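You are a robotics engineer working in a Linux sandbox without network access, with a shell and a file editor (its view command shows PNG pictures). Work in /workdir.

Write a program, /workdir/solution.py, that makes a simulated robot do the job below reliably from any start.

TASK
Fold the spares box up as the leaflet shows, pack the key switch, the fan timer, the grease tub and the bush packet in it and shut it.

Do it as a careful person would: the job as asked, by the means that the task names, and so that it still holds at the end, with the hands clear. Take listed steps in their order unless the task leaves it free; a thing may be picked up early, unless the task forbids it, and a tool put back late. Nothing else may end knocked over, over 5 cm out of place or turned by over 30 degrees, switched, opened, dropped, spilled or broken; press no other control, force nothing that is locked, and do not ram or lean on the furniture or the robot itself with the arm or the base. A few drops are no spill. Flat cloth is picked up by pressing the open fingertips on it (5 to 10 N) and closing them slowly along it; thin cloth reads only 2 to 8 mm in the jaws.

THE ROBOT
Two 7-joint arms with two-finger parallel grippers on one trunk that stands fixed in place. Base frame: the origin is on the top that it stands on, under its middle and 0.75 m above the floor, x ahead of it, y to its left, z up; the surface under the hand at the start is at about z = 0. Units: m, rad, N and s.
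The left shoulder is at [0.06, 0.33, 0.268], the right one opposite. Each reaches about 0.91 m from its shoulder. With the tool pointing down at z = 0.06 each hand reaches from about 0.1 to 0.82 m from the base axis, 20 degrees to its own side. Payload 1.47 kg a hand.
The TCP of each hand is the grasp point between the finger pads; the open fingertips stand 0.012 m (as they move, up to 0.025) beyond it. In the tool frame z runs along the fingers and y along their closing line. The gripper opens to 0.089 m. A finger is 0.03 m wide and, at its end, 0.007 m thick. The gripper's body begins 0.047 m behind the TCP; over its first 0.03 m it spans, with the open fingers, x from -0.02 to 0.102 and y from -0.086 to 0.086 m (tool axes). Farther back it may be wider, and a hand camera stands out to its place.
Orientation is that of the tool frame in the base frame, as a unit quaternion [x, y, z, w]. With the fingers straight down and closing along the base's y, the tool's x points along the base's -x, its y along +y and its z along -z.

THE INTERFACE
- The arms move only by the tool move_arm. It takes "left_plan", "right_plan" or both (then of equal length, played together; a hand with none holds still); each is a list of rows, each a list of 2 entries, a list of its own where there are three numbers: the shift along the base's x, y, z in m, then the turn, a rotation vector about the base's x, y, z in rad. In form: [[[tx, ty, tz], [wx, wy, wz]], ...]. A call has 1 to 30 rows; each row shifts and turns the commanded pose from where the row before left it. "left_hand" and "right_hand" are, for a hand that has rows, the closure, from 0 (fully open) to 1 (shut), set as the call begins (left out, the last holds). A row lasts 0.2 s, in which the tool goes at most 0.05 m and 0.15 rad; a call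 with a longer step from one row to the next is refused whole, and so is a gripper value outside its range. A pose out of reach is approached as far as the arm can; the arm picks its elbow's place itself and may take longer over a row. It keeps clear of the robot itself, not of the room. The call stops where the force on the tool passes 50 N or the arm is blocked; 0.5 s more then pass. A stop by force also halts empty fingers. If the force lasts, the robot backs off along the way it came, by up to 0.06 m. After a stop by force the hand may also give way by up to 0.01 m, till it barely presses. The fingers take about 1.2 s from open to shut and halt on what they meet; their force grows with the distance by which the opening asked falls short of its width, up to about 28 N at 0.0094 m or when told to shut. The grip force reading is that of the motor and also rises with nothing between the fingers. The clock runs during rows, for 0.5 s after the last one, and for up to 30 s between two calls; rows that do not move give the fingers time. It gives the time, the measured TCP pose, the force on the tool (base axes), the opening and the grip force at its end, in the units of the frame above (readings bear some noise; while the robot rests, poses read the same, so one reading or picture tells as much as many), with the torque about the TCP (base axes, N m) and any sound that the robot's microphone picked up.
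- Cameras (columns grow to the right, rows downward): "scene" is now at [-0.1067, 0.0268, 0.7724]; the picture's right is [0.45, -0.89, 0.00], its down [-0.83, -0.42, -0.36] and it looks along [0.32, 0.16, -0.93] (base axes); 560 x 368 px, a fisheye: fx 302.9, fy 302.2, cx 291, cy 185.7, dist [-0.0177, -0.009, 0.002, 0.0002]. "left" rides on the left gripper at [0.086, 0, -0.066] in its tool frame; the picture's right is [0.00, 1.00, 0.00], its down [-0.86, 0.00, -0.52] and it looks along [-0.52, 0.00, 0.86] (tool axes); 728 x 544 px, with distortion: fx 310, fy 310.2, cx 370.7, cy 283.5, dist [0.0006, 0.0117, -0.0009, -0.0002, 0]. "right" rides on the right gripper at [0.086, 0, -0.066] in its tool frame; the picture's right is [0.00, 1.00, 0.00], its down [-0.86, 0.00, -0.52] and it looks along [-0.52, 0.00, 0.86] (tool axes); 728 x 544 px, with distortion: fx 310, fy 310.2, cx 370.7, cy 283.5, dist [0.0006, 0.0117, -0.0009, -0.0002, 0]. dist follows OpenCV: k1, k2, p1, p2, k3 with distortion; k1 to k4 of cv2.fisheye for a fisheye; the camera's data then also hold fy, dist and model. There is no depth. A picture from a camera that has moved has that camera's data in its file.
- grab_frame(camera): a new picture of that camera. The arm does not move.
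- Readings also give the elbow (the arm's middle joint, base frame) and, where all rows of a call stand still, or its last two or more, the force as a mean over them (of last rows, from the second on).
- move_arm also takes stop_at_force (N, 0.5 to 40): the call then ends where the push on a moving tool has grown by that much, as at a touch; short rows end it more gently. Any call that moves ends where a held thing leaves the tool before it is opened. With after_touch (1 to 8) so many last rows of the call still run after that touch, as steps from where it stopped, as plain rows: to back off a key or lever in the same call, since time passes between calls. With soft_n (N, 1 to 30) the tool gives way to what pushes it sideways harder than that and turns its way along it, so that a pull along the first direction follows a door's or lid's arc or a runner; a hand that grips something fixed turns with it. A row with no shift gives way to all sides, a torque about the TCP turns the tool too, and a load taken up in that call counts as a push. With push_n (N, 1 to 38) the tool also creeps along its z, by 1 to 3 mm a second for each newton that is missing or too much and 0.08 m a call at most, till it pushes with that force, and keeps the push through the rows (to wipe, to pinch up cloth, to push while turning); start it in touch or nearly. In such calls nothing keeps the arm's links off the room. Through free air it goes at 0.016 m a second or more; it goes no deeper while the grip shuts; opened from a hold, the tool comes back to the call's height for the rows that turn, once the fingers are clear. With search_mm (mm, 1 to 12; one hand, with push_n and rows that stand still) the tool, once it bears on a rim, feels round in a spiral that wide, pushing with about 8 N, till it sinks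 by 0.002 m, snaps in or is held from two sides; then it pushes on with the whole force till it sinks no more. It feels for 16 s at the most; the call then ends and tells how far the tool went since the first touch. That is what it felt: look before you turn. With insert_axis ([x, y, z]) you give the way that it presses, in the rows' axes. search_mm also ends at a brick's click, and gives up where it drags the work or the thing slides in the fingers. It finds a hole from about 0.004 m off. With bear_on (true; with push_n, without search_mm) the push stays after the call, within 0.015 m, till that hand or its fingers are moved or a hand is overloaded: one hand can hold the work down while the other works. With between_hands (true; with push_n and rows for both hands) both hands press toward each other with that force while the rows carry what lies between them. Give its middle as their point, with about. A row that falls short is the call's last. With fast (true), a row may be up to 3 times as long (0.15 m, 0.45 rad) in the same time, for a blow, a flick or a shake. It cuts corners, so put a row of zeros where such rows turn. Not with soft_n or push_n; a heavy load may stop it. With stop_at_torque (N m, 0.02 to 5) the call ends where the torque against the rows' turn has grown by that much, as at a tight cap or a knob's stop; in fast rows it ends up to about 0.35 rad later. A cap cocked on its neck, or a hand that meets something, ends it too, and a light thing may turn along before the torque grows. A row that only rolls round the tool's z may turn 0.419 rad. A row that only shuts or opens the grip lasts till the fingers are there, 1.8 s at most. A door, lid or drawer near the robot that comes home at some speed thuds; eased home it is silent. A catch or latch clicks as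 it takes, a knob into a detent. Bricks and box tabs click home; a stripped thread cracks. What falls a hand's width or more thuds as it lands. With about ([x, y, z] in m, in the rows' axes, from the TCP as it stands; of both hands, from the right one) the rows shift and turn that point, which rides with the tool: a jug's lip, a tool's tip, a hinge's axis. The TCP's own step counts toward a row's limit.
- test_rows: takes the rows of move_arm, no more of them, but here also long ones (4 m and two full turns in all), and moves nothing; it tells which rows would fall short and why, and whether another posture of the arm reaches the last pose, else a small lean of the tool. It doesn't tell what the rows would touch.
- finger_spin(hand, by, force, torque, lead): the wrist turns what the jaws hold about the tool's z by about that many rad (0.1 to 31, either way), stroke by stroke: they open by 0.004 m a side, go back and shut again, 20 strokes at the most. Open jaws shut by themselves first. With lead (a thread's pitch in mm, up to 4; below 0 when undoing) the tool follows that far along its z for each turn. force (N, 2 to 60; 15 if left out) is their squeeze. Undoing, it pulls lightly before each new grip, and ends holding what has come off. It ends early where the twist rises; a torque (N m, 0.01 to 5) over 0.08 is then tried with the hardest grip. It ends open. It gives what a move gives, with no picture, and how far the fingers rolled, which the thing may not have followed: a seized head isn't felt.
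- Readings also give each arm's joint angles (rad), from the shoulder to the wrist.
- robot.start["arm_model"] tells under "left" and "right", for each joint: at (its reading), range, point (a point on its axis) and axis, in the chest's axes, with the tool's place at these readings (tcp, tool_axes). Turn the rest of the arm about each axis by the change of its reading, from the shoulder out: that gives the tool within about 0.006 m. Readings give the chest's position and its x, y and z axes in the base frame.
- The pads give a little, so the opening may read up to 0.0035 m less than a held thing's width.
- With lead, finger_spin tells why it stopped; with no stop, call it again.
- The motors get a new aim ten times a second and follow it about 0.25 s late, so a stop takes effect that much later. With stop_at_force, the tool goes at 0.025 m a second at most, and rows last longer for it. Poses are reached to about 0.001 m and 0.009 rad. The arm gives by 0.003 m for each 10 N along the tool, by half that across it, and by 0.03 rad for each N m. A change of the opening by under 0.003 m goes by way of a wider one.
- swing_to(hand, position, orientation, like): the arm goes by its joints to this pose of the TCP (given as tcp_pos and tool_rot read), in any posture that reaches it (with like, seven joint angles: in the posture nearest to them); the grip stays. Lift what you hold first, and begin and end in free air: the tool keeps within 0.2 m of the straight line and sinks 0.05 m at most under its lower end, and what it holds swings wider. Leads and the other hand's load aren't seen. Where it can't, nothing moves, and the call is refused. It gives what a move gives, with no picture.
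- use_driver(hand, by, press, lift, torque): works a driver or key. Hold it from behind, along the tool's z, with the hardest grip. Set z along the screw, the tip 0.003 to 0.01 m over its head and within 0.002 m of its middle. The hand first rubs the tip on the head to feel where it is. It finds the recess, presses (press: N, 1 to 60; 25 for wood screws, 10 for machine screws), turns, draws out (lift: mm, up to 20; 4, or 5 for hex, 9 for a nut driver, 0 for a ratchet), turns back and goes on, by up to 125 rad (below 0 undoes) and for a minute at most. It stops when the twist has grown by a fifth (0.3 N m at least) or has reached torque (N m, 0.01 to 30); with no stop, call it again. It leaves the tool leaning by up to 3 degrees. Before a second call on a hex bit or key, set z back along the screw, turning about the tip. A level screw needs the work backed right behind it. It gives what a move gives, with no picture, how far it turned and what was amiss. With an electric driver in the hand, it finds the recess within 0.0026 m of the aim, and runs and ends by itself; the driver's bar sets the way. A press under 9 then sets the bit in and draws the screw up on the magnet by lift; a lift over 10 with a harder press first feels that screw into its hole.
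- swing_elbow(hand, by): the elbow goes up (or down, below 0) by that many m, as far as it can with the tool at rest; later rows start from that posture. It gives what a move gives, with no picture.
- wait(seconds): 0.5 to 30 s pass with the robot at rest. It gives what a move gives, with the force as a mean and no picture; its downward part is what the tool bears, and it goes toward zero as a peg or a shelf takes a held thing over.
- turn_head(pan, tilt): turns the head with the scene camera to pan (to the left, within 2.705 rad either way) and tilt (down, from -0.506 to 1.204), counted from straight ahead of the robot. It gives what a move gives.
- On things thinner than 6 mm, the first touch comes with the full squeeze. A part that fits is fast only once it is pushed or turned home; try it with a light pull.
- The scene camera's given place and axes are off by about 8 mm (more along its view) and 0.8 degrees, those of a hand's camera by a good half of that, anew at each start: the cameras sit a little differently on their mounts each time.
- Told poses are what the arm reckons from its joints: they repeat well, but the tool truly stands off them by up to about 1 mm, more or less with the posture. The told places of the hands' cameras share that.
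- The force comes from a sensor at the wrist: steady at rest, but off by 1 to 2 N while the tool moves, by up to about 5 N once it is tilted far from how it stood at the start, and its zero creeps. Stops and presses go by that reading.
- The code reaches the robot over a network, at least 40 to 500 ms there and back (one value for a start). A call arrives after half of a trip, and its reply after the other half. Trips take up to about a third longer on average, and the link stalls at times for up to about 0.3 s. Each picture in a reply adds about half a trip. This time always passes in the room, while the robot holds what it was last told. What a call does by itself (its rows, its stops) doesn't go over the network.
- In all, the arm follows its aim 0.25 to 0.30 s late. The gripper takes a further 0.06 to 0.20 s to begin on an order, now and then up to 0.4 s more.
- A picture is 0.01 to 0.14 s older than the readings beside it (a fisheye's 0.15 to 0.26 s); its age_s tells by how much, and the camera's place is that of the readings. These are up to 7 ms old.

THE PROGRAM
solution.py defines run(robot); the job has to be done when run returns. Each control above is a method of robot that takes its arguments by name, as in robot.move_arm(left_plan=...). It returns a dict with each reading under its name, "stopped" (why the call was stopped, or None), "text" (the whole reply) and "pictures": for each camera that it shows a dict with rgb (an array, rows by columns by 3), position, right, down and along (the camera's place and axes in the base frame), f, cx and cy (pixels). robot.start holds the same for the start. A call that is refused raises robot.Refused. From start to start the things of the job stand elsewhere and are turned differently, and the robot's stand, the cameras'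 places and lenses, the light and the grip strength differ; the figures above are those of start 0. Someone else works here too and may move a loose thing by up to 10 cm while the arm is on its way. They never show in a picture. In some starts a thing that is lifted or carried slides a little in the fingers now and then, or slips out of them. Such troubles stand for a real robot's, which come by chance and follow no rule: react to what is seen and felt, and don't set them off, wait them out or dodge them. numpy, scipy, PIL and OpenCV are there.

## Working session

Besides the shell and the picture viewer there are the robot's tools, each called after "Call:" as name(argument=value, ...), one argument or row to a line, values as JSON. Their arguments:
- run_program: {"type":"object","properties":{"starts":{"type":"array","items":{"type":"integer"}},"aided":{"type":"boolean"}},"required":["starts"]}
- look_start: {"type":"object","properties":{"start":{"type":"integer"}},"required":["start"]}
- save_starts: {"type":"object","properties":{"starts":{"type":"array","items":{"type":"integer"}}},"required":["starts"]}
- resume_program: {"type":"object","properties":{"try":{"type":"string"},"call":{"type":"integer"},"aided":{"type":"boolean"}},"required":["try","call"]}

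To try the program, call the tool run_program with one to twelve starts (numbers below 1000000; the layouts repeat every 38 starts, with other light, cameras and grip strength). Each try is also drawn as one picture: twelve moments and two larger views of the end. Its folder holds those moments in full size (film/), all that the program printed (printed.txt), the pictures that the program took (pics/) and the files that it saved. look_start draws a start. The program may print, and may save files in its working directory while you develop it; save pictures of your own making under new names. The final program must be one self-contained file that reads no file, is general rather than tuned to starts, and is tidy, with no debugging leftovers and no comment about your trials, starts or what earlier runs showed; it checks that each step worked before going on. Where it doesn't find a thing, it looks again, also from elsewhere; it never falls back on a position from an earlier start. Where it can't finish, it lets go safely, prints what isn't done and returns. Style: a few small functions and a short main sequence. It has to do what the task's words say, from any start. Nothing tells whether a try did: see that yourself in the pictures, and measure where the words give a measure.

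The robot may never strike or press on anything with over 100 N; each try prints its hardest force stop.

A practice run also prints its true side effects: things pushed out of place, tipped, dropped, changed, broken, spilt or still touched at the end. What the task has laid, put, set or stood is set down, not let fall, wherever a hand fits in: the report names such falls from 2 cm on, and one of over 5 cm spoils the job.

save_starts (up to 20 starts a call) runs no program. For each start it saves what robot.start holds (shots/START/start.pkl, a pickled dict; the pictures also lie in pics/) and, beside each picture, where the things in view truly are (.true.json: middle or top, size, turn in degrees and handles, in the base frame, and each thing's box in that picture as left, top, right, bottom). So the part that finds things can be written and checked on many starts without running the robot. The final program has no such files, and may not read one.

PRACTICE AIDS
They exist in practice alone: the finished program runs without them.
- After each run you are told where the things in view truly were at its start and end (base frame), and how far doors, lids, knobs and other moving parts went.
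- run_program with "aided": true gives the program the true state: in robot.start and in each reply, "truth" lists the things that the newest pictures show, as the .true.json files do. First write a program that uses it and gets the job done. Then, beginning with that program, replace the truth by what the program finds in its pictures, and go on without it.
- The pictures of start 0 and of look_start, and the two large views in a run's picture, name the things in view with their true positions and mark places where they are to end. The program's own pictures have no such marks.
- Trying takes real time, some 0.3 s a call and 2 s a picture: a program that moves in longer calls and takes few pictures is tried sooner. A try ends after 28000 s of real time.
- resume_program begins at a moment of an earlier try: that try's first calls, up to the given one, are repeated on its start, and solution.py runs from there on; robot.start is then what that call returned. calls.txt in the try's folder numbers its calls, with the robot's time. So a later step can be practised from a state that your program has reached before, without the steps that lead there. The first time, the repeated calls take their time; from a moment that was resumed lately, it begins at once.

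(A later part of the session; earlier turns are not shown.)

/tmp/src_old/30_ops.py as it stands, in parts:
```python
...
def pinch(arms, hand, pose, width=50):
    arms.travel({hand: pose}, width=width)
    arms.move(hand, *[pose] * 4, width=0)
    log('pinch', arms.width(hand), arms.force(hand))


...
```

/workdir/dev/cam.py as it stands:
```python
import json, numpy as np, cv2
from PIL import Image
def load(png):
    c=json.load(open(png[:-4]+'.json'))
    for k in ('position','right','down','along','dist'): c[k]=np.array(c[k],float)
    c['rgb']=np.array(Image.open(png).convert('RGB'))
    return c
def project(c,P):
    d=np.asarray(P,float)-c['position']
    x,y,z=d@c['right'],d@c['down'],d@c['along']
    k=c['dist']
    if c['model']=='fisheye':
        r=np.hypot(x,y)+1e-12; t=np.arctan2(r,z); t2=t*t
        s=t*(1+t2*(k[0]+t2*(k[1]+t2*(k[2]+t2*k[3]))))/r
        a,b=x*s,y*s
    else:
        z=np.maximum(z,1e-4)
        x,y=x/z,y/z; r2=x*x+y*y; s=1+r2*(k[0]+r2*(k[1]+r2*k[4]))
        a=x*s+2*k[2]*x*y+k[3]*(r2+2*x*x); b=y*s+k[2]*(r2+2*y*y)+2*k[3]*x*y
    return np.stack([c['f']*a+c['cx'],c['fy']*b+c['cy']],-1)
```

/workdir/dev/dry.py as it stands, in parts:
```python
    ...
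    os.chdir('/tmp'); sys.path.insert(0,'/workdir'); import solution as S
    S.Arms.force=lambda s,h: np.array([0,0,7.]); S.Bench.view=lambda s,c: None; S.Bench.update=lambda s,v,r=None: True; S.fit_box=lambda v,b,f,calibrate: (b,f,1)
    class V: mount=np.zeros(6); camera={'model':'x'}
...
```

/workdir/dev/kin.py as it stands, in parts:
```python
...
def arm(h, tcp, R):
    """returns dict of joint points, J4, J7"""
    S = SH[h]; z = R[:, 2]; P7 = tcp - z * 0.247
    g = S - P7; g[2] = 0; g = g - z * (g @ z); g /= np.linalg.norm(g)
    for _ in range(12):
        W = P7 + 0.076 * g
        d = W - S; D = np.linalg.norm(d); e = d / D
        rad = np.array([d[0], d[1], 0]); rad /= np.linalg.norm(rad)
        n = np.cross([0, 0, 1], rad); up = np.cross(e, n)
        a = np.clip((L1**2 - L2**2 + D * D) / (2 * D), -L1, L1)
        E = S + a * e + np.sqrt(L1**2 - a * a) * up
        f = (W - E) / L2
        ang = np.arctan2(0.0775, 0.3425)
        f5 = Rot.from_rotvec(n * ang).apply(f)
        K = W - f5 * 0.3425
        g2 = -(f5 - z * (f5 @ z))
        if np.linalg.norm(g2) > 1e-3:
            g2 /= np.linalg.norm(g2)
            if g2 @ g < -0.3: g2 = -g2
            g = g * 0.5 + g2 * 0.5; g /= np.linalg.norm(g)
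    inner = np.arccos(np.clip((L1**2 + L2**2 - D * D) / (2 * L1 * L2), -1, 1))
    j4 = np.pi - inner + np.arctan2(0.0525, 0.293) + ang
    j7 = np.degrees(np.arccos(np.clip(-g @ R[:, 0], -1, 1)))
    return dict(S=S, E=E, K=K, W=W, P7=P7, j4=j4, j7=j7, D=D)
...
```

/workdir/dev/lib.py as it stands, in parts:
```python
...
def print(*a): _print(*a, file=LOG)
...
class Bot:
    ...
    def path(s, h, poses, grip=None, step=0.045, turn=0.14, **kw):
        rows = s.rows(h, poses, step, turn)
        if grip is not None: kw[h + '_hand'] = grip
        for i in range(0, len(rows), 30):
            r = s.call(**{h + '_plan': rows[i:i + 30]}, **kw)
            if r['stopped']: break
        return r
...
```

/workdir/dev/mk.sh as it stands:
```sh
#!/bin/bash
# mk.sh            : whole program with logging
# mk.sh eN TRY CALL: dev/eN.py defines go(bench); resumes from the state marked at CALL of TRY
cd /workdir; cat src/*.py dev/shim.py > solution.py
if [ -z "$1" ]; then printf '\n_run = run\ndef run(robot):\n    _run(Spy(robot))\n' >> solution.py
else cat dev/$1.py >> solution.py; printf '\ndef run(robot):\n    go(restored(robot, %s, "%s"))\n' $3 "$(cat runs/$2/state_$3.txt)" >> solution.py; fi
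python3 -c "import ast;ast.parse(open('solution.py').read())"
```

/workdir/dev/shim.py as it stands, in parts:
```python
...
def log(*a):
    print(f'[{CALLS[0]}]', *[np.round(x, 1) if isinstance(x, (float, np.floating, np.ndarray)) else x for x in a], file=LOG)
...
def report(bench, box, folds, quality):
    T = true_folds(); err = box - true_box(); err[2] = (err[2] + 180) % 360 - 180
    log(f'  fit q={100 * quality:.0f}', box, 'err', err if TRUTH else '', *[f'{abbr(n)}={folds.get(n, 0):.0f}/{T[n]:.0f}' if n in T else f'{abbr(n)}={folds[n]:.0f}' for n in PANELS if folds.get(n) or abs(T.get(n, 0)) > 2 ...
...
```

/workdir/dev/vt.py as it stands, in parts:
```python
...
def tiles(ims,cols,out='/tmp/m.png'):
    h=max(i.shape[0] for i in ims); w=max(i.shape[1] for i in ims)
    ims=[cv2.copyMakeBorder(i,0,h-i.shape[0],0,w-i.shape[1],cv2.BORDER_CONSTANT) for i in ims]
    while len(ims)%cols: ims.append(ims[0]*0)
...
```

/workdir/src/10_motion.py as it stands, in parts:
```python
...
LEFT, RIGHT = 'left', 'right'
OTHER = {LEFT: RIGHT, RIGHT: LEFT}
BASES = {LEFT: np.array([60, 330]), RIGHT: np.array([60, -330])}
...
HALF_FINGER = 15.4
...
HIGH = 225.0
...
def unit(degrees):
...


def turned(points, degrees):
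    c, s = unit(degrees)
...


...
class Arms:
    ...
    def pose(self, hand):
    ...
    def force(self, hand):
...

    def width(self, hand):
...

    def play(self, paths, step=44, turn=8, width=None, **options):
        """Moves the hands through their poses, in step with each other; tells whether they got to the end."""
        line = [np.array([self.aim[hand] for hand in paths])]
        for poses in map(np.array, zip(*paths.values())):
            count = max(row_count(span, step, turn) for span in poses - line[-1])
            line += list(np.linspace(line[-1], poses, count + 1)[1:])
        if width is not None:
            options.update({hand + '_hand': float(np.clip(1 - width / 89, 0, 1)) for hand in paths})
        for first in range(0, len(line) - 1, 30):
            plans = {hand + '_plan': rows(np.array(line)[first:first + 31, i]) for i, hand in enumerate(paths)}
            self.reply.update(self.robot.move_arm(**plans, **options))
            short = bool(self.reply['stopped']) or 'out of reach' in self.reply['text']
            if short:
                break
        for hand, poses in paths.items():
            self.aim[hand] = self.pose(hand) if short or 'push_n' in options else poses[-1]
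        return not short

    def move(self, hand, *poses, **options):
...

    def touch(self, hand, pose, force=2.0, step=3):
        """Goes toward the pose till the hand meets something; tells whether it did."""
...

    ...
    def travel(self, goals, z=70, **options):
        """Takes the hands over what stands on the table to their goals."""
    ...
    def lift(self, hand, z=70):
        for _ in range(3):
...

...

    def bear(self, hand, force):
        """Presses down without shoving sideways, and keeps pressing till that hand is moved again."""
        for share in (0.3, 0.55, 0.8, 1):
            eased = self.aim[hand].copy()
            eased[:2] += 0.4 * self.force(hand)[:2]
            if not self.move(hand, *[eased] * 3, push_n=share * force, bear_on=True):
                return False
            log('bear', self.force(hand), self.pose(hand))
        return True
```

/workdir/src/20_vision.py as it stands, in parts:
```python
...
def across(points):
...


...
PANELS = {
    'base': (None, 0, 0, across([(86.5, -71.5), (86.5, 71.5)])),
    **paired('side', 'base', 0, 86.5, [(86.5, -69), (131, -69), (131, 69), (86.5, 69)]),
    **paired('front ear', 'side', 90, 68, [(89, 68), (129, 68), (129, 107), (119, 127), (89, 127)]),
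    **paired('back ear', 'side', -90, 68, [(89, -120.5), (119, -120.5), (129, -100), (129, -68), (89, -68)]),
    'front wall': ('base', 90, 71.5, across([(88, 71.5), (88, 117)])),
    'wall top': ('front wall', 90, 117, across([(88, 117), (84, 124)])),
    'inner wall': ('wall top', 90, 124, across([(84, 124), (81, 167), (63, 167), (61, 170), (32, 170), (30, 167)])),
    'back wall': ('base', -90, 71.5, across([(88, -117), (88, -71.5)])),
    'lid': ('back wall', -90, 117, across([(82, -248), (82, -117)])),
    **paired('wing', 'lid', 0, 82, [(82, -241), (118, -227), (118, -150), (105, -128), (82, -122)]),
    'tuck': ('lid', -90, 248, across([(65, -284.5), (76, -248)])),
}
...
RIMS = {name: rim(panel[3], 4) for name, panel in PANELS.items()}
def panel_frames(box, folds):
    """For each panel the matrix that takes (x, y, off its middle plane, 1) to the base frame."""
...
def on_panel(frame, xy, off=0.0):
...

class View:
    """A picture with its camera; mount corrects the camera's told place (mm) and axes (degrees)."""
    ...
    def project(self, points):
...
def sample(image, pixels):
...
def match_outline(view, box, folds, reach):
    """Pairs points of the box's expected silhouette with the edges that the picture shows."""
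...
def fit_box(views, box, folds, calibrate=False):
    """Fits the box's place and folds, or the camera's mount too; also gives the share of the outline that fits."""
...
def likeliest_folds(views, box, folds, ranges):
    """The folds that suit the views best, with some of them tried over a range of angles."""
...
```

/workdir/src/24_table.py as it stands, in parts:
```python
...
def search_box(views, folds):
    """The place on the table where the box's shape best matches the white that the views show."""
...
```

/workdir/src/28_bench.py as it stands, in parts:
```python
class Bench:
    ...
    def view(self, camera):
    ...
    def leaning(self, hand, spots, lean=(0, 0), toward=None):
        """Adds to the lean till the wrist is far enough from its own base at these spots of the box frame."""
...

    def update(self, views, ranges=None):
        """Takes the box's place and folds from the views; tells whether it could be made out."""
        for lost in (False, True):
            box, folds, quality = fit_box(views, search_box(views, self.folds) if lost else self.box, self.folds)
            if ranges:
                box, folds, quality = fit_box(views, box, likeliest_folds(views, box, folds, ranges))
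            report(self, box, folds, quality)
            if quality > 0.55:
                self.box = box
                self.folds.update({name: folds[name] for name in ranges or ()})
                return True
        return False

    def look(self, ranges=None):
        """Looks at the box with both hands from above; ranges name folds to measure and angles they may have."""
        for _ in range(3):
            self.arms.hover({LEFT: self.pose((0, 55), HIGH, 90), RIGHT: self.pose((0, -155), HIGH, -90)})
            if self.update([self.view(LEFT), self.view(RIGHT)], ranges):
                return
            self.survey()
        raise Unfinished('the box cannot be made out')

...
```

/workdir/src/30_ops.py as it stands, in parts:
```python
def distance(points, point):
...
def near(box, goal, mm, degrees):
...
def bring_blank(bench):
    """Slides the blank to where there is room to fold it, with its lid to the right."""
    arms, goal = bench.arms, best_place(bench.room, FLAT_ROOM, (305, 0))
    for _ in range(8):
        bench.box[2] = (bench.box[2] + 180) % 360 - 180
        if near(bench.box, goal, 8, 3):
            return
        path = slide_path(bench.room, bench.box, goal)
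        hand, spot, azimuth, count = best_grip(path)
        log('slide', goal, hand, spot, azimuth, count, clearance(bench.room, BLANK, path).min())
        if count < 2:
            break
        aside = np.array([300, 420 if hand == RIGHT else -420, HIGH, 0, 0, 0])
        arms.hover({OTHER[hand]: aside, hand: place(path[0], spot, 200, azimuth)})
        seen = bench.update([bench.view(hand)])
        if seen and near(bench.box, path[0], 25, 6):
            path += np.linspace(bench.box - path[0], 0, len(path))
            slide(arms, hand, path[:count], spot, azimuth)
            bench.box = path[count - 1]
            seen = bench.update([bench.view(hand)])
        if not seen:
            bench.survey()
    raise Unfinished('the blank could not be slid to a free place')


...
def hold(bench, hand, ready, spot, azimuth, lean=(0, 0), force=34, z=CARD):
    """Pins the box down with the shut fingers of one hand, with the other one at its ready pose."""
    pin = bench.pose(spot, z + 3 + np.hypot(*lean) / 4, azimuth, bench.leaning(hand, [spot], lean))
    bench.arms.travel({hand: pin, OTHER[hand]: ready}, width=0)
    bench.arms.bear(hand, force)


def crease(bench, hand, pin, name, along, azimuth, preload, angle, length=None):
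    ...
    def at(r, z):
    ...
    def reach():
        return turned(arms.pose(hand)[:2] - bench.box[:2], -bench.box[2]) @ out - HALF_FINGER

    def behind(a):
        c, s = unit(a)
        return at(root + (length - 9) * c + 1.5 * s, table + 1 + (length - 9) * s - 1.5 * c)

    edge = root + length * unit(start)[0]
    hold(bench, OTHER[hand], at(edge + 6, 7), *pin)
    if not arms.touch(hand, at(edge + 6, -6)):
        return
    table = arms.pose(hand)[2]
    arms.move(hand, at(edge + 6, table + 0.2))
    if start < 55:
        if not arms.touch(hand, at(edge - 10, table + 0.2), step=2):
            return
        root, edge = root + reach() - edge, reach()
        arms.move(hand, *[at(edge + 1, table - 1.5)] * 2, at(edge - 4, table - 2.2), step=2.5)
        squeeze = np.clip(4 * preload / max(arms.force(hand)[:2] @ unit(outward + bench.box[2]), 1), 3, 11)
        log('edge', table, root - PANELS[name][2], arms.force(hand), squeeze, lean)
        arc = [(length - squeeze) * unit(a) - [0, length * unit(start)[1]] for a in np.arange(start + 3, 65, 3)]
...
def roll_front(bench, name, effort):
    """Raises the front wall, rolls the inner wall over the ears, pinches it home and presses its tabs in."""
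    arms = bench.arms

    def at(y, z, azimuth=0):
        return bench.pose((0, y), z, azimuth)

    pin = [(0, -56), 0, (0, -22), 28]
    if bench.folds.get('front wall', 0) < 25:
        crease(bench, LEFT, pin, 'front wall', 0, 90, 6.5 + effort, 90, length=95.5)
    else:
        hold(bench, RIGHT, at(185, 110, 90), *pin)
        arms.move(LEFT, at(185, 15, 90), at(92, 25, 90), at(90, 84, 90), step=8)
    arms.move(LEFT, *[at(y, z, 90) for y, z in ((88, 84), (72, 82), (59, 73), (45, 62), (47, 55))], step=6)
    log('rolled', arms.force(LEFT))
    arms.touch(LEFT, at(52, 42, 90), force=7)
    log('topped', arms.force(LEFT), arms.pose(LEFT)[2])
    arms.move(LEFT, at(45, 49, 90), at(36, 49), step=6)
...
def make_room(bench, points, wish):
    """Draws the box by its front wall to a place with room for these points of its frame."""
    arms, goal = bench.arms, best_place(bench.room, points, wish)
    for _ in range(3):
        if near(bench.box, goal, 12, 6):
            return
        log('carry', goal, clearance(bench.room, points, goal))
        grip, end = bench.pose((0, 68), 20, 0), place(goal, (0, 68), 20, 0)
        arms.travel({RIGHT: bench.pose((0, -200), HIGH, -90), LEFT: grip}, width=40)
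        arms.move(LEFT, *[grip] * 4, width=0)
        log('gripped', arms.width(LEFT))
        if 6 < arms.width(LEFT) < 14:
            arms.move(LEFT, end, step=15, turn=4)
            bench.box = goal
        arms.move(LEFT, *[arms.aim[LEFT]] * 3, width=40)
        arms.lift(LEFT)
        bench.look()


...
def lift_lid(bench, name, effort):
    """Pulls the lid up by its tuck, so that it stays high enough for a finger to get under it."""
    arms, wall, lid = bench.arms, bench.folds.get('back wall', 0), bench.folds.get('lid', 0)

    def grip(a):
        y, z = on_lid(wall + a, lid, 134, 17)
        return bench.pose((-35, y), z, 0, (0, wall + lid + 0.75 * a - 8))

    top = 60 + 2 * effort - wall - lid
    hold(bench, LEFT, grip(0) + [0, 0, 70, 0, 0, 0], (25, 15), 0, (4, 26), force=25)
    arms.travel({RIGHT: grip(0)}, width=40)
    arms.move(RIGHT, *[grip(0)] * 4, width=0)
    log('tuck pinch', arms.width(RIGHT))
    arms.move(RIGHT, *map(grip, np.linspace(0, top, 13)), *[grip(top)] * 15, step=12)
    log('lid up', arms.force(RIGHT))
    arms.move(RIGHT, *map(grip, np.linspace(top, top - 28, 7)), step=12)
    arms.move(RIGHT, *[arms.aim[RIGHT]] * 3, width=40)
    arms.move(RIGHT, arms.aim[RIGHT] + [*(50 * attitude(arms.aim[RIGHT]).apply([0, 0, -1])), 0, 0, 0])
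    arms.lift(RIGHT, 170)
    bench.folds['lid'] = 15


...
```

```bash
cd /workdir; grep -n -A26 'def fold_ear' runs/031_start2/solution.py | cut -c1-170;  grep -n -A8 'def pinch' runs/031_start2/solution.py; grep -n -i 'ear' runs/019_start2/log.txt | cut -c1-200 | head -20
```

```text
215:def fold_ear(arms, box, hand, sx, sy, lean, angle=140):
216-    azimuth = 70 * sy
217-
218-    def at(a, gap=0.0):
219-        along, normal = unit(a)[::-1] * [-sx, sy], unit(a) * [sx, sy]
220-        bulk = np.abs(turned(normal, -azimuth)) @ [HALF_FINGER, 6]
221-        middle = np.array([86.5 * sx, 68 * sy]) + 34 * along + (bulk + 1.5 + gap) * normal
222-        return place(box, middle - 12 * np.tan(np.radians(lean)), 23, azimuth, lean)
223-
224-    arms.travel({hand: at(-18, 8)}, width=0)
225-    arms.move(hand, *[at(a) for a in np.linspace(-10, angle, 14)], *[at(angle)] * 14, step=10)
226-    snap(arms, hand)
227-    arms.move(hand, at(angle - 20), at(angle - 40), step=10)
228-    arms.lift(hand)
229-    snap(arms, hand)
230-
231-
232-def roll_front(arms, box):
233-    hand = LEFT
234-
235-    def at(y, z):
236-        return place(box, (0, y), z, 90)
237-
238-    for y, z in ((88, 84), (72, 82), (59, 73), (45, 62), (20, 56), (20, 45), (23, 33), (33, 22), (42, 18), (48, 17), (51, 17), (54, 17)):
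239-        arms.move(hand, at(y, z), step=6)
240-        log('roll', y, z, arms.force(hand), arms.pose(hand)); snap(arms, LEFT)
241-    arms.move(hand, at(35, 20), at(35, 90)); snap(arms, LEFT)
204:def pinch(arms, hand, pose, width=50):
205-    arms.travel({hand: pose}, width=width)
206-    arms.move(hand, *[pose] * 4, width=0)
207-    log('pinch', arms.width(hand), arms.force(hand))
208-
209-
210-def let_go(arms, hand, width=40, z=70):
211-    arms.move(hand, *[arms.aim[hand]] * 3, width=width)
212-    arms.lift(hand, z)
2:[59] ear 35 [ 0.2 -0.1  0.1]
3:[60] ear 70 [-0.7 -0.3  0.3]
4:[61] ear 105 [ 0.  -0.3  0.1]
5:[62] ear 140 [ 0.5  0.  -0.2]
9:[74] ear 35 [ 1.7 -0.1  0.2]
10:[75] ear 70 [ 1.1 -0.8  0.3]
11:[76] ear 105 [ 0.2 -0.4  0.2]
12:[77] ear 140 [-0.1 -0.4  0.1]
16:[91] ear 35 [ 1.6  0.3 -0.3]
17:[92] ear 70 [ 0.4  1.1 -0.1]
18:[93] ear 105 [ 0.1  1.1 -0.1]
19:[94] ear 140 [-0.5  0.7 -0.6]
23:[106] ear 35 [-1.6  0.3 -0.3]
24:[107] ear 70 [-0.9  1.1 -0.2]
25:[108] ear 105 [0.1 1.  0. ]
26:[109] ear 140 [0.5 0.7 0.1]
```

```bash
cd /workdir; cat > /tmp/t1.py <<'EOF'
import sys; sys.path.insert(0,'/workdir/dev')
from vt import *
for run,names,box in (('038_start1',['138_right','141_right','144_right'],(300,169,-3)),('038_start1',['150_left','154_left','159_left'],(300,169,-3)),('038_start2',['117_right','121_right','126_right'],(308,-162,-2)),('038_start2',['131_left','135_left','140_left'],(308,-162,-2))):
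    views=[View(load(f'runs/{run}/pics/{n}.png'),np.zeros(6)) for n in names]
    b,_,q=fit_box(views,np.array(box,float),{},calibrate=True)
    b,_,q=fit_box(views,b,{},calibrate=True)
    print(run,b,q,views[0].mount)
    # residual per outline edge in mm
    fr=panel_frames(b,{}); res={}
    for v in views:
        for name,(face,shown,found,edges,normals) in match_outline(v,b,{},4).items():
            P,N=RIMS[name]; px=v.project(on_panel(fr[name],P,face)); px2=v.project(on_panel(fr[name],P+N,face))
            gap=np.sum((edges-px)*normals,1)/np.sum((px2-px)*normals,1)
            for p,n,s,f,g in zip(P,N,shown,found,gap):
                if s and f: res.setdefault((name,int(round(np.degrees(np.arctan2(n[1],n[0])))),),[]).append(g)
    print('  ',*[f'{k[0]}@{k[1]}:{np.median(g):.1f}' for k,g in res.items() if len(g)>8],sep=' | ')
EOF
python3 /tmp/t1.py
```

```text
038_start1 [300.3 166.5  -3.2] 0.9192771084337349 [-0.6 -3.9  4.8 -0.1  0.1  0.1]
   | far side@0:-0.1 | near side@-180:-0.0 | far front ear@0:0.0 | far front ear@27:0.4 | far front ear@90:0.4 | near front ear@90:0.1 | near front ear@153:0.0 | near front ear@-180:-0.0 | far back ear@-90:-1.3 | far back ear@-26:-0.4 | far back ear@0:0.0 | near back ear@-180:0.0 | near back ear@-154:-0.4 | near back ear@-90:-1.3 | inner wall@4:-0.3 | inner wall@90:-0.2 | inner wall@176:-1.0 | far wing@0:0.6 | far wing@31:-4.7 | near wing@149:-4.3 | near wing@-180:0.7 | far wing@-69:0.3 | near wing@-111:0.1 | tuck@-17:0.7 | tuck@-163:0.6 | tuck@-90:-0.1
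038_start1 [300.5 166.3  -3.2] 0.8968944099378882 [ 3.9 -2.1 -0.5 -0.4 -0.2 -0.2]
   | far side@0:-0.1 | near side@-180:0.0 | far front ear@0:0.0 | far front ear@27:0.3 | near front ear@153:0.1 | near front ear@-180:-0.1 | far back ear@-90:-1.3 | far back ear@-26:-0.4 | far back ear@0:0.1 | near back ear@-180:-0.1 | near back ear@-154:-0.3 | far wing@-69:0.3 | far wing@0:0.6 | far wing@31:-4.9 | near wing@149:-5.2 | near wing@-180:0.3 | near wing@-111:0.3 | tuck@-163:0.6 | tuck@-90:-0.1 | far front ear@90:0.3 | near front ear@90:0.4 | inner wall@4:-0.4 | inner wall@90:-0.3 | inner wall@176:-0.8 | tuck@-17:0.5
038_start2 [ 307.9 -163.3   -2. ] 0.9141475211608222 [-2.5  1.5 -3.7 -0.1 -0.1 -0. ]
   | far side@0:0.0 | near side@-180:0.1 | far front ear@0:0.2 | far front ear@27:0.4 | far front ear@90:0.1 | near front ear@90:0.2 | near front ear@153:0.4 | near front ear@-180:0.1 | far back ear@-90:-1.0 | far back ear@-26:-0.2 | far back ear@0:0.1 | near back ear@-180:-0.0 | near back ear@-154:-0.2 | near back ear@-90:-1.0 | inner wall@4:-0.2 | inner wall@90:-0.2 | inner wall@176:-0.5 | far wing@0:0.4 | far wing@31:-5.0 | near wing@149:-4.9 | near wing@-180:0.3 | far wing@-69:0.2 | near wing@-111:0.2 | tuck@-17:0.4 | tuck@-163:0.4 | tuck@-90:-0.2
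038_start2 [ 305.9 -164.3   -2. ] 0.9130966952264382 [-8.6  3.2 -2.5 -0.4 -0.2  0. ]
   | far side@0:-0.1 | near side@-180:-0.1 | far front ear@0:-0.0 | far front ear@27:0.2 | near front ear@153:0.3 | near front ear@-180:0.0 | far back ear@-90:-1.2 | far back ear@-26:-0.3 | far back ear@0:0.1 | near back ear@-180:-0.0 | near back ear@-154:-0.3 | near back ear@-90:-1.2 | far wing@-69:0.1 | far wing@0:0.3 | far wing@31:-5.2 | near wing@149:-5.0 | near wing@-180:0.4 | near wing@-111:0.5 | tuck@-17:0.5 | tuck@-163:0.6 | tuck@-90:0.0 | far front ear@90:0.2 | near front ear@90:0.5 | inner wall@4:-0.5 | inner wall@90:-0.3 | inner wall@176:-0.7
```

```bash
cd /workdir; cat > /tmp/t1.py <<'EOF'
import sys; sys.path.insert(0,'/workdir/dev')
from vt import *
run,names,box=('038_start2',['117_right','121_right','126_right'],(308,-162,-2))
views=[View(load(f'runs/{run}/pics/{n}.png'),np.zeros(6)) for n in names]
b,_,q=fit_box(views,np.array(box,float),{},calibrate=True)
S=3; xs=np.arange(0,150,1/S); ys=np.arange(-295,180,1/S)
G=np.dstack(np.meshgrid(xs,ys,indexing='ij')); fr=panel_frames(b,{})['base']
ims=[]
for v in views[:3]:
    im=sample(v.camera['rgb'],v.project(on_panel(fr,G,1.5)))[...,::-1].copy()
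    for name,p in PANELS.items():
        cv2.polylines(im,[np.int32([[(y+295)*S*16,x*S*16] for x,y in p[3]])],True,(0,0,255),1,cv2.LINE_AA,4)
    ims.append(im)
tiles(ims[:2],1)
EOF
python3 /tmp/t1.py
```

```text
(no output)
```

View /tmp/m.png

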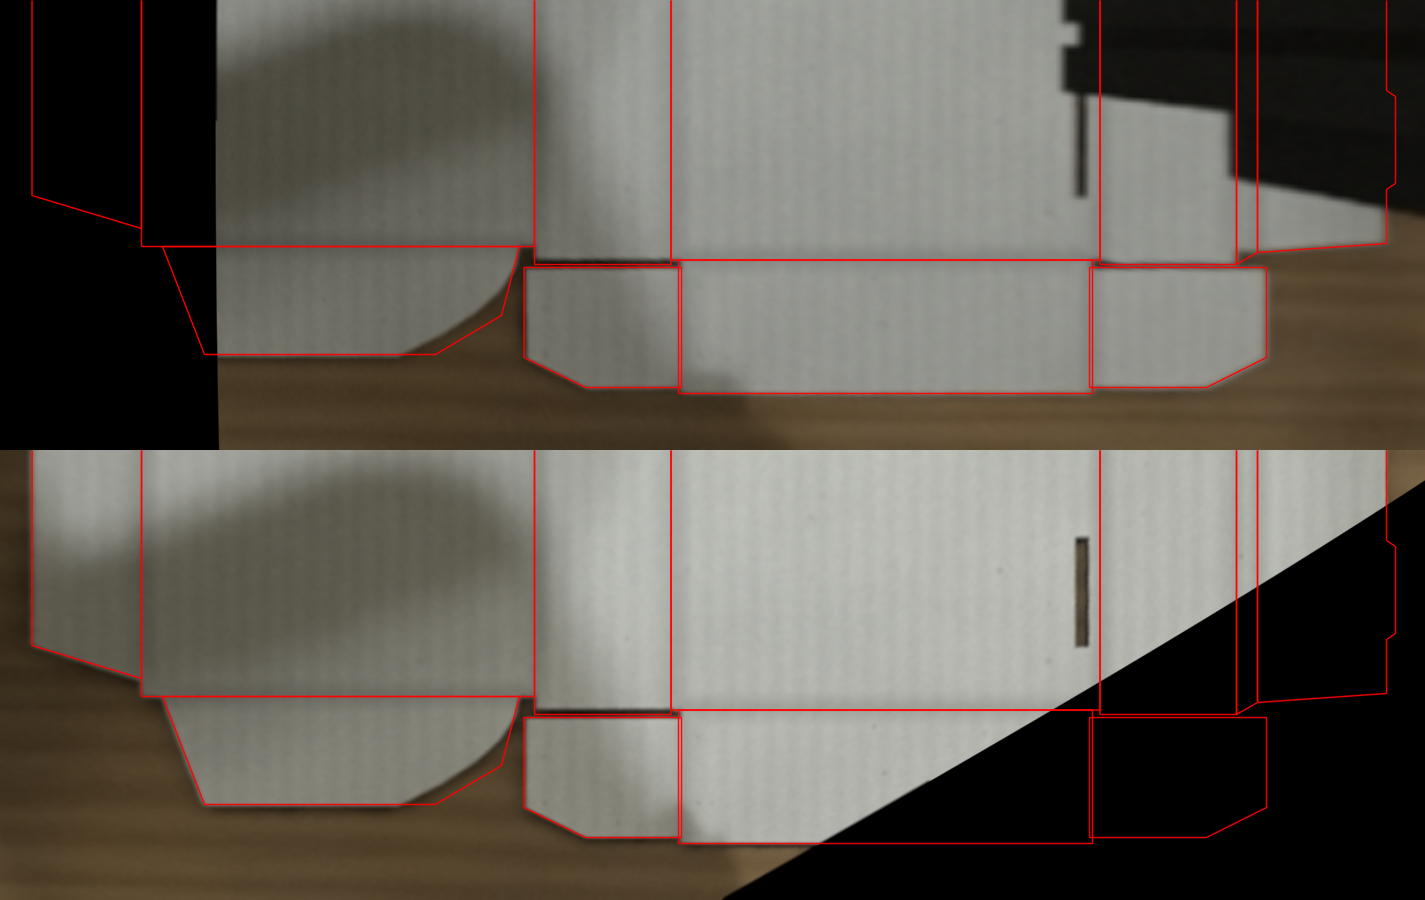

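```bash
cd /workdir; for r in 019 020 021 022 023 024; do grep -h -B3 -A3 'fold_ear(arms, box, [A-Za-z]' runs/${r}_start2/solution.py 2>/dev/null| grep -v '^def\|azimuth = 70\|def at' | cut -c1-200 | tail -12; echo ---$r; done 2>/dev/null | tail -50
```

```text
    let_go(arms, LEFT)
    pinch(arms, LEFT, place(box, (86.5, 45), 18, 90, (0, 12)))
    fold_ear(arms, box, RIGHT, 1, -1, (0, -8))
    let_go(arms, LEFT)
    arms.travel({LEFT: place(box, (100, 120), 70, 70, (0, 10))})
    pinch(arms, RIGHT, place(box, (86.5, -40), 18, -90, (0, -12)))
    fold_ear(arms, box, LEFT, 1, 1, (0, 10))
    let_go(arms, RIGHT)
    pinch(arms, RIGHT, place(box, (-86.5, -20), 18, -90, (0, 0)))
    fold_ear(arms, box, LEFT, -1, 1, (8, 20))
    let_go(arms, RIGHT)
    arms.travel({LEFT: place(box, (0, 150), 150, 70, (0, 0))}); snap(arms, LEFT)
---019
    arms.lift(hand, z)



---020
    arms.lift(hand, z)



---021
    arms.lift(hand, z)



---022
    pinch(arms, LEFT, place(box, (86.5, 45), 18, 90, (0, 12)))
    fold_ear(arms, box, RIGHT, 1, -1, (0, -8))
    let_go(arms, LEFT)
    arms.travel({LEFT: place(box, (100, 120), 70, 70, (0, 10))})
    pinch(arms, RIGHT, place(box, (86.5, -40), 18, -90, (0, -12)))
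    fold_ear(arms, box, LEFT, 1, 1, (0, 10))
    let_go(arms, RIGHT)
    pinch(arms, RIGHT, place(box, (-86.5, -20), 18, -90, (0, 0)))
    fold_ear(arms, box, LEFT, -1, 1, (8, 20))
    let_go(arms, RIGHT)
    arms.travel({LEFT: place(box, (0, 150), 150, 70, (0, 0))}); snap(arms, LEFT)
    box = true_box()
---023
    arms.lift(hand, z)



---024
```

```bash
cd /workdir; python3 - <<'EOF'
p='src/20_vision.py'; s=open(p).read()
s=s.replace("[(89, 68), (129, 68), (129, 107), (119, 127), (89, 127)]","[(89, 68), (129, 68), (129, 106.5), (119, 126.3), (89, 126.3)]")
s=s.replace("[(89, -120.5), (119, -120.5), (129, -100), (129, -68), (89, -68)]","[(89, -120.3), (119, -120.3), (129, -100.5), (129, -68), (89, -68)]")
s=s.replace("across([(84, 124), (81, 167), (63, 167), (61, 170), (32, 170), (30, 167)])","across([(83.5, 124), (80.3, 166), (63, 166), (61, 169), (32, 169), (30, 166)])")
s=s.replace("across([(82, -248), (82, -117)])","across([(82, -249.5), (82, -117)])")
s=s.replace("[(82, -241), (118, -227), (118, -150), (105, -128), (82, -122)]","[(82, -242), (118.4, -228), (118.4, -162), (109, -146), (99, -133), (82, -123)]")
s=s.replace("('lid', -90, 248, across([(65, -284.5), (76, -248)]))","('lid', -90, 249.5, across([(65.3, -285.5), (76.3, -249.5)]))")
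open(p,'w').write(s)

p='src/10_motion.py'; s=open(p).read()
a=s.index('    def bear(self, hand, force):')
s=s[:a]+'''    def press(self, hand, force, rounds=3):
        """Sinks till the hand presses straight down with this force."""
        for _ in range(rounds):
            shift = np.clip(0.3 * (self.force(hand) - [0, 0, force]), -6, 6)
            self.move(hand, *[self.aim[hand] + [*shift, 0, 0, 0]] * 2, step=4)

    def bear(self, hand, force):
        """Presses down, and keeps pressing till that hand is moved again."""
        self.press(hand, force, 4)
        log('pressed', self.force(hand), self.pose(hand))
        along = force * np.cos(np.radians(np.hypot(*self.aim[hand][4:])))
        self.move(hand, *[self.aim[hand]] * 3, push_n=float(along), bear_on=True)
        log('bear', self.force(hand), self.pose(hand))
'''
open(p,'w').write(s)

p='src/30_ops.py'; s=open(p).read()
s=s.replace("pin = bench.pose(spot, z + 3 + np.hypot(*lean) / 4, azimuth, bench.leaning(hand, [spot], lean))","lean = bench.leaning(hand, [spot], lean)\n    pin = bench.pose(spot, z + 2.5 + np.hypot(*lean) / 6, azimuth, lean)")
s=s.replace("at(edge + 6, 7), *pin)","at(edge + 9, 7), *pin)")
s=s.replace('''    if not arms.touch(hand, at(edge + 6, -6)):
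        return
    table = arms.pose(hand)[2]
    arms.move(hand, at(edge + 6, table + 0.2))''','''    if not arms.touch(hand, at(edge + 9, -6)):
        return
    table = arms.pose(hand)[2]
    arms.move(hand, at(edge + 9, table + 0.2))''')
s=s.replace("length=95.5","length=94.5")
a=s.index('def fold_ear'); b=s.index('def roll_front')
s=s[:a]+'''def pinch(arms, goals, hand, width=40):
    """Takes the hands to their goals and shuts one of them on card; gives the thickness that it holds."""
    arms.travel(goals, z=80, width={other: width * (other == hand) for other in goals})
    arms.move(hand, *[goals[hand]] * 5, width=0)
    log('pinch', arms.width(hand), arms.force(hand))
    return arms.width(hand)


def let_go(arms, hand, width=40):
    arms.move(hand, *[arms.aim[hand]] * 4, width=width)


def fold_ear(bench, name, effort):
    """Sweeps an ear in, well past square, while the other hand holds its side upright."""
    arms, sx, sy = bench.arms, 1 if 'far' in name else -1, 1 if 'front' in name else -1
    hand, azimuth = LEFT if sy > 0 else RIGHT, 70 * sy

    def spot(a, gap=0.0):
        along, normal = unit(a)[::-1] * [-sx, sy], unit(a) * [sx, sy]
        bulk = np.abs(turned(normal, -azimuth)) @ [HALF_FINGER, 6]
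        return np.array([86.5 * sx, 68 * sy]) + 34 * along + (bulk + 1.5 + gap) * normal

    cramped = distance(bench.pose((86.5 * sx, -35 * sy), 0, 0)[:2], BASES[OTHER[hand]]) < 270
    grip = bench.pose((86.5 * sx, -sy * (20 if cramped else 35)), 18, -90 * sy, (0, 0 if cramped else -20 * sy))
    spots = [spot(-22, 8), *map(spot, np.linspace(-10, 140 + 2 * effort, 14))]
    lean = bench.leaning(hand, spots, (0, sy * (20 if cramped else 5)))
    poses = [bench.pose(xy - 12 * np.tan(np.radians(lean)), 23, azimuth, lean) for xy in spots]
    if pinch(arms, {OTHER[hand]: grip, hand: poses[0]}, OTHER[hand]) > 0.8:
        arms.move(hand, *poses, *poses[-1:] * 14, step=10)
        log('ear', arms.force(hand), lean, cramped)
        arms.move(hand, *poses[-1:-5:-1], step=10)
    let_go(arms, OTHER[hand])


'''+s[b:]
s=s.replace('''        arms.travel({RIGHT: bench.pose((0, -200), HIGH, -90), LEFT: grip}, width=40)
        arms.move(LEFT, *[grip] * 4, width=0)
        log('gripped', arms.width(LEFT))
        if 6 < arms.width(LEFT) < 14:
            arms.move(LEFT, end, step=15, turn=4)
            bench.box = goal
        arms.move(LEFT, *[arms.aim[LEFT]] * 3, width=40)
        arms.lift(LEFT)
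''','''        if 6 < pinch(arms, {RIGHT: bench.pose((0, -200), HIGH, -90), LEFT: grip}, LEFT) < 14:
            arms.move(LEFT, end, step=15, turn=4)
            bench.box = goal
        let_go(arms, LEFT)
''')
s=s.replace("seen = bench.update([bench.view(hand)])","seen = bench.update([bench.view(hand)], calibrate=True)")
open(p,'w').write(s)

p='src/10_motion.py'; s=open(p).read()
s=s.replace('''        if width is not None:
            options.update({hand + '_hand': float(np.clip(1 - width / 89, 0, 1)) for hand in paths})''','''        if width is not None:
            widths = width if isinstance(width, dict) else dict.fromkeys(paths, width)
            options.update({hand + '_hand': float(np.clip(1 - widths[hand] / 89, 0, 1)) for hand in paths})''')
open(p,'w').write(s)

p='src/28_bench.py'; s=open(p).read()
a=s.index('    def update(self'); b=s.index('    def look(self')
s=s[:a]+'''    def update(self, views, ranges=None, calibrate=False):
        """Takes the box's place and folds from the views; tells whether it could be made out."""
        def fit(guess):
            found = fit_box(views, guess, self.folds, calibrate)
            if ranges:
                found = fit_box(views, found[0], likeliest_folds(views, *found[:2], ranges))
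            report(self, *found)
            return found

        fits = [fit(self.box)]
        if fits[0][2] < 0.75:
            fits.append(fit(search_box(views, self.folds)))
        box, folds, quality = max(fits, key=lambda found: found[2])
        if quality > 0.55:
            self.box = box
            self.folds.update({name: folds[name] for name in ranges or ()})
        return quality > 0.55

'''+s[b:]
open(p,'w').write(s)
EOF
cat > /tmp/t1.py <<'EOF'
import sys; sys.path.insert(0,'/workdir/dev')
from vt import *
f22=[f for f in sorted(glob.glob('runs/038_start22/pics/*right.png'))]
print([f[-13:] for f in f22[:6]])
cases=[('038_start22',f22[4][-13:-4],(228,-140,-66)),('038_start2','028_right',(274,-196,-2)),('038_start2','043_right',(296,-171,-3)),('038_start2','069_right',(296,-171,-3)),('038_start1','027_right',(203,147,-20)),('038_start1','098_right',(260,168,-10))]
rng=np.random.default_rng(0)
for run,n,box in cases:
    for k in range(4):
        v=View(load(f'runs/{run}/pics/{n}.png'),np.zeros(6)); t=time.time()
        b,_,q=fit_box([v],np.array(box,float)+rng.normal(size=3)*[6,6,1.5],{},calibrate=True)
        print(run,n,b-box,round(q,2),v.mount*[1,1,1,10,10,10],round(time.time()-t,1))
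EOF
python3 /tmp/t1.py
```

```text
['000_right.png', '007_right.png', '014_right.png', '022_right.png', '027_right.png', '035_right.png']
038_start22 027_right [-0.3 10.9  0.4] 0.97 [-0.1  5.7 -9.7 -1.2 -0.7 -0.4] 0.1
038_start22 027_right [-0.3 10.9  0.4] 0.97 [-0.1  5.7 -9.7 -1.2 -0.7 -0.4] 0.2
038_start22 027_right [-0.3 11.   0.4] 0.97 [-0.1  5.7 -9.6 -1.2 -0.7 -0.4] 0.2
038_start22 027_right [-0.3 10.9  0.4] 0.97 [-0.   5.6 -9.7 -1.2 -0.7 -0.4] 0.2
038_start2 028_right [-2.8 -0.6 -0.9] 0.97 [ 0.   2.1 -3.4 -0.1 -0.5 -0.3] 0.2
038_start2 028_right [-2.7 -0.6 -0.9] 0.97 [ 0.   2.1 -3.5 -0.1 -0.5 -0.3] 0.2
038_start2 028_right [-2.7 -0.6 -0.9] 0.97 [-0.   2.1 -3.4 -0.1 -0.5 -0.3] 0.2
038_start2 028_right [-2.7 -0.6 -0.9] 0.97 [-0.   2.  -3.5 -0.1 -0.5 -0.3] 0.2
038_start2 043_right [-3.  -1.2 -0.4] 0.98 [-0.   2.1 -3.4  0.  -0.5 -0.3] 0.2
038_start2 043_right [-3.  -1.3 -0.4] 0.98 [ 0.   2.1 -3.4 -0.  -0.5 -0.3] 0.2
038_start2 043_right [-3.  -1.2 -0.4] 0.98 [ 0.   2.1 -3.4 -0.  -0.5 -0.3] 0.2
038_start2 043_right [-3.  -1.2 -0.4] 0.98 [ 0.   2.1 -3.4 -0.  -0.5 -0.3] 0.2
038_start2 069_right [-2.5  0.2 -0.4] 0.98 [ 0.   2.4 -3.9  0.2 -0.4 -0.2] 0.2
038_start2 069_right [-2.4  0.2 -0.4] 0.98 [-0.   2.4 -3.9  0.2 -0.4 -0.3] 0.2
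038_start2 069_right [-2.4  0.2 -0.4] 0.98 [-0.   2.4 -3.9  0.2 -0.4 -0.3] 0.2
038_start2 069_right [-2.5  0.2 -0.4] 0.98 [ 0.   2.4 -3.9  0.2 -0.4 -0.2] 0.2
038_start1 027_right [ 1.3 -0.7  0.2] 0.79 [-0.  -2.9  4.8 -0.6  0.1  0.1] 0.2
038_start1 027_right [ 1.3 -0.7  0.2] 0.79 [ 0.  -2.9  4.8 -0.6  0.2  0.1] 0.2
038_start1 027_right [ 1.3 -0.7  0.2] 0.79 [ 0.  -2.9  4.8 -0.6  0.2  0.1] 0.2
038_start1 027_right [ 1.3 -0.7  0.2] 0.79 [-0.  -2.9  4.8 -0.6  0.1  0.1] 0.2
038_start1 098_right [ 0.5 -0.9 -0.1] 0.93 [ 0.  -2.8  4.6 -0.4  0.4  0.3] 0.2
038_start1 098_right [ 0.5 -0.8 -0.1] 0.93 [ 0.  -2.8  4.6 -0.4  0.4  0.3] 0.2
038_start1 098_right [ 0.6 -0.8 -0.1] 0.93 [-0.  -2.8  4.6 -0.4  0.4  0.3] 0.2
038_start1 098_right [ 0.5 -0.8 -0.1] 0.93 [ 0.1 -2.8  4.6 -0.4  0.5  0.3] 0.2
```

```bash
cd /workdir; sed -i 's/S.Bench.update=lambda s,v,r=None: True/S.Bench.update=lambda s,v,r=None,calibrate=0: True/' dev/dry.py; python3 - <<'EOF'
p='src/30_ops.py'; s=open(p).read()
s=s.replace("    for _ in range(8):\n        bench.box[2]","    for _ in range(12):\n        bench.box[2]").replace("near(bench.box, goal, 8, 3)","near(bench.box, goal, 10, 4)")
s=s.replace("bench.pose((-35, y), z, 0, (0, wall + lid + 0.75 * a - 8))","bench.pose((-20, y), z, 0, (0, wall + lid + 0.7 * a - 10))")
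s=s.replace("(25, 15), 0, (4, 26), force=25)","(0, 30), 0, (0, 24), force=25)")
open(p,'w').write(s)
EOF
bash dev/mk.sh; python3 dev/dry.py 1 5 16 21 22 27 31 2>&1 | cut -c1-220
```

```text
layout 1
   calls 263 clock 510 [(305, 180, 0), (350, 195, 0)]
layout 5
   near wing {'j4R': -4} [ 391. -209.   31.] [ 207. -224.   31.] ['fold_wing:749', 'crease:625']
   calls 269 clock 520 [(285, -155, -5), (305, -60, 0), (350, -60, 0)]
layout 16
   calls 269 clock 520 [(305, -160, 0), (305, -50, 0), (350, -35, 0)]
layout 21
   near back ear {'j4L': -4} [198. 200.  42.] [163.  86.  46.] ['fold_ear:687', 'pinch:662']
   near back ear {'j4L': -4} [198. 200.  42.] [234. 123.  46.] ['fold_ear:688']
   near back ear {'j4L': -4} [198. 200.  42.] [236. 100.  46.] ['fold_ear:690']
   near back ear {'j4L': -4} [198. 200.  42.] [236. 100.  46.] ['fold_ear:691', 'let_go:669']
   calls 273 clock 545 [(285, 180, 0), (305, 200, 0), (350, 200, 0)]
layout 22
   near wing {'j4R': -3} [ 366. -164.   31.] [ 182. -180.   31.] ['fold_wing:749', 'crease:625']
   calls 269 clock 520 [(260, -150, 0), (305, -25, -10), (325, -15, 0)]
layout 27
   near wing {'j4R': -3} [ 366. -199.   31.] [ 182. -212.   31.] ['fold_wing:749', 'crease:625']
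   calls 270 clock 523 [(260, -140, 0), (275, -30, 0), (325, -50, 0)]
layout 31
   calls 269 clock 520 [(305, -45, 0), (305, 65, 0), (350, 80, 0)]
```

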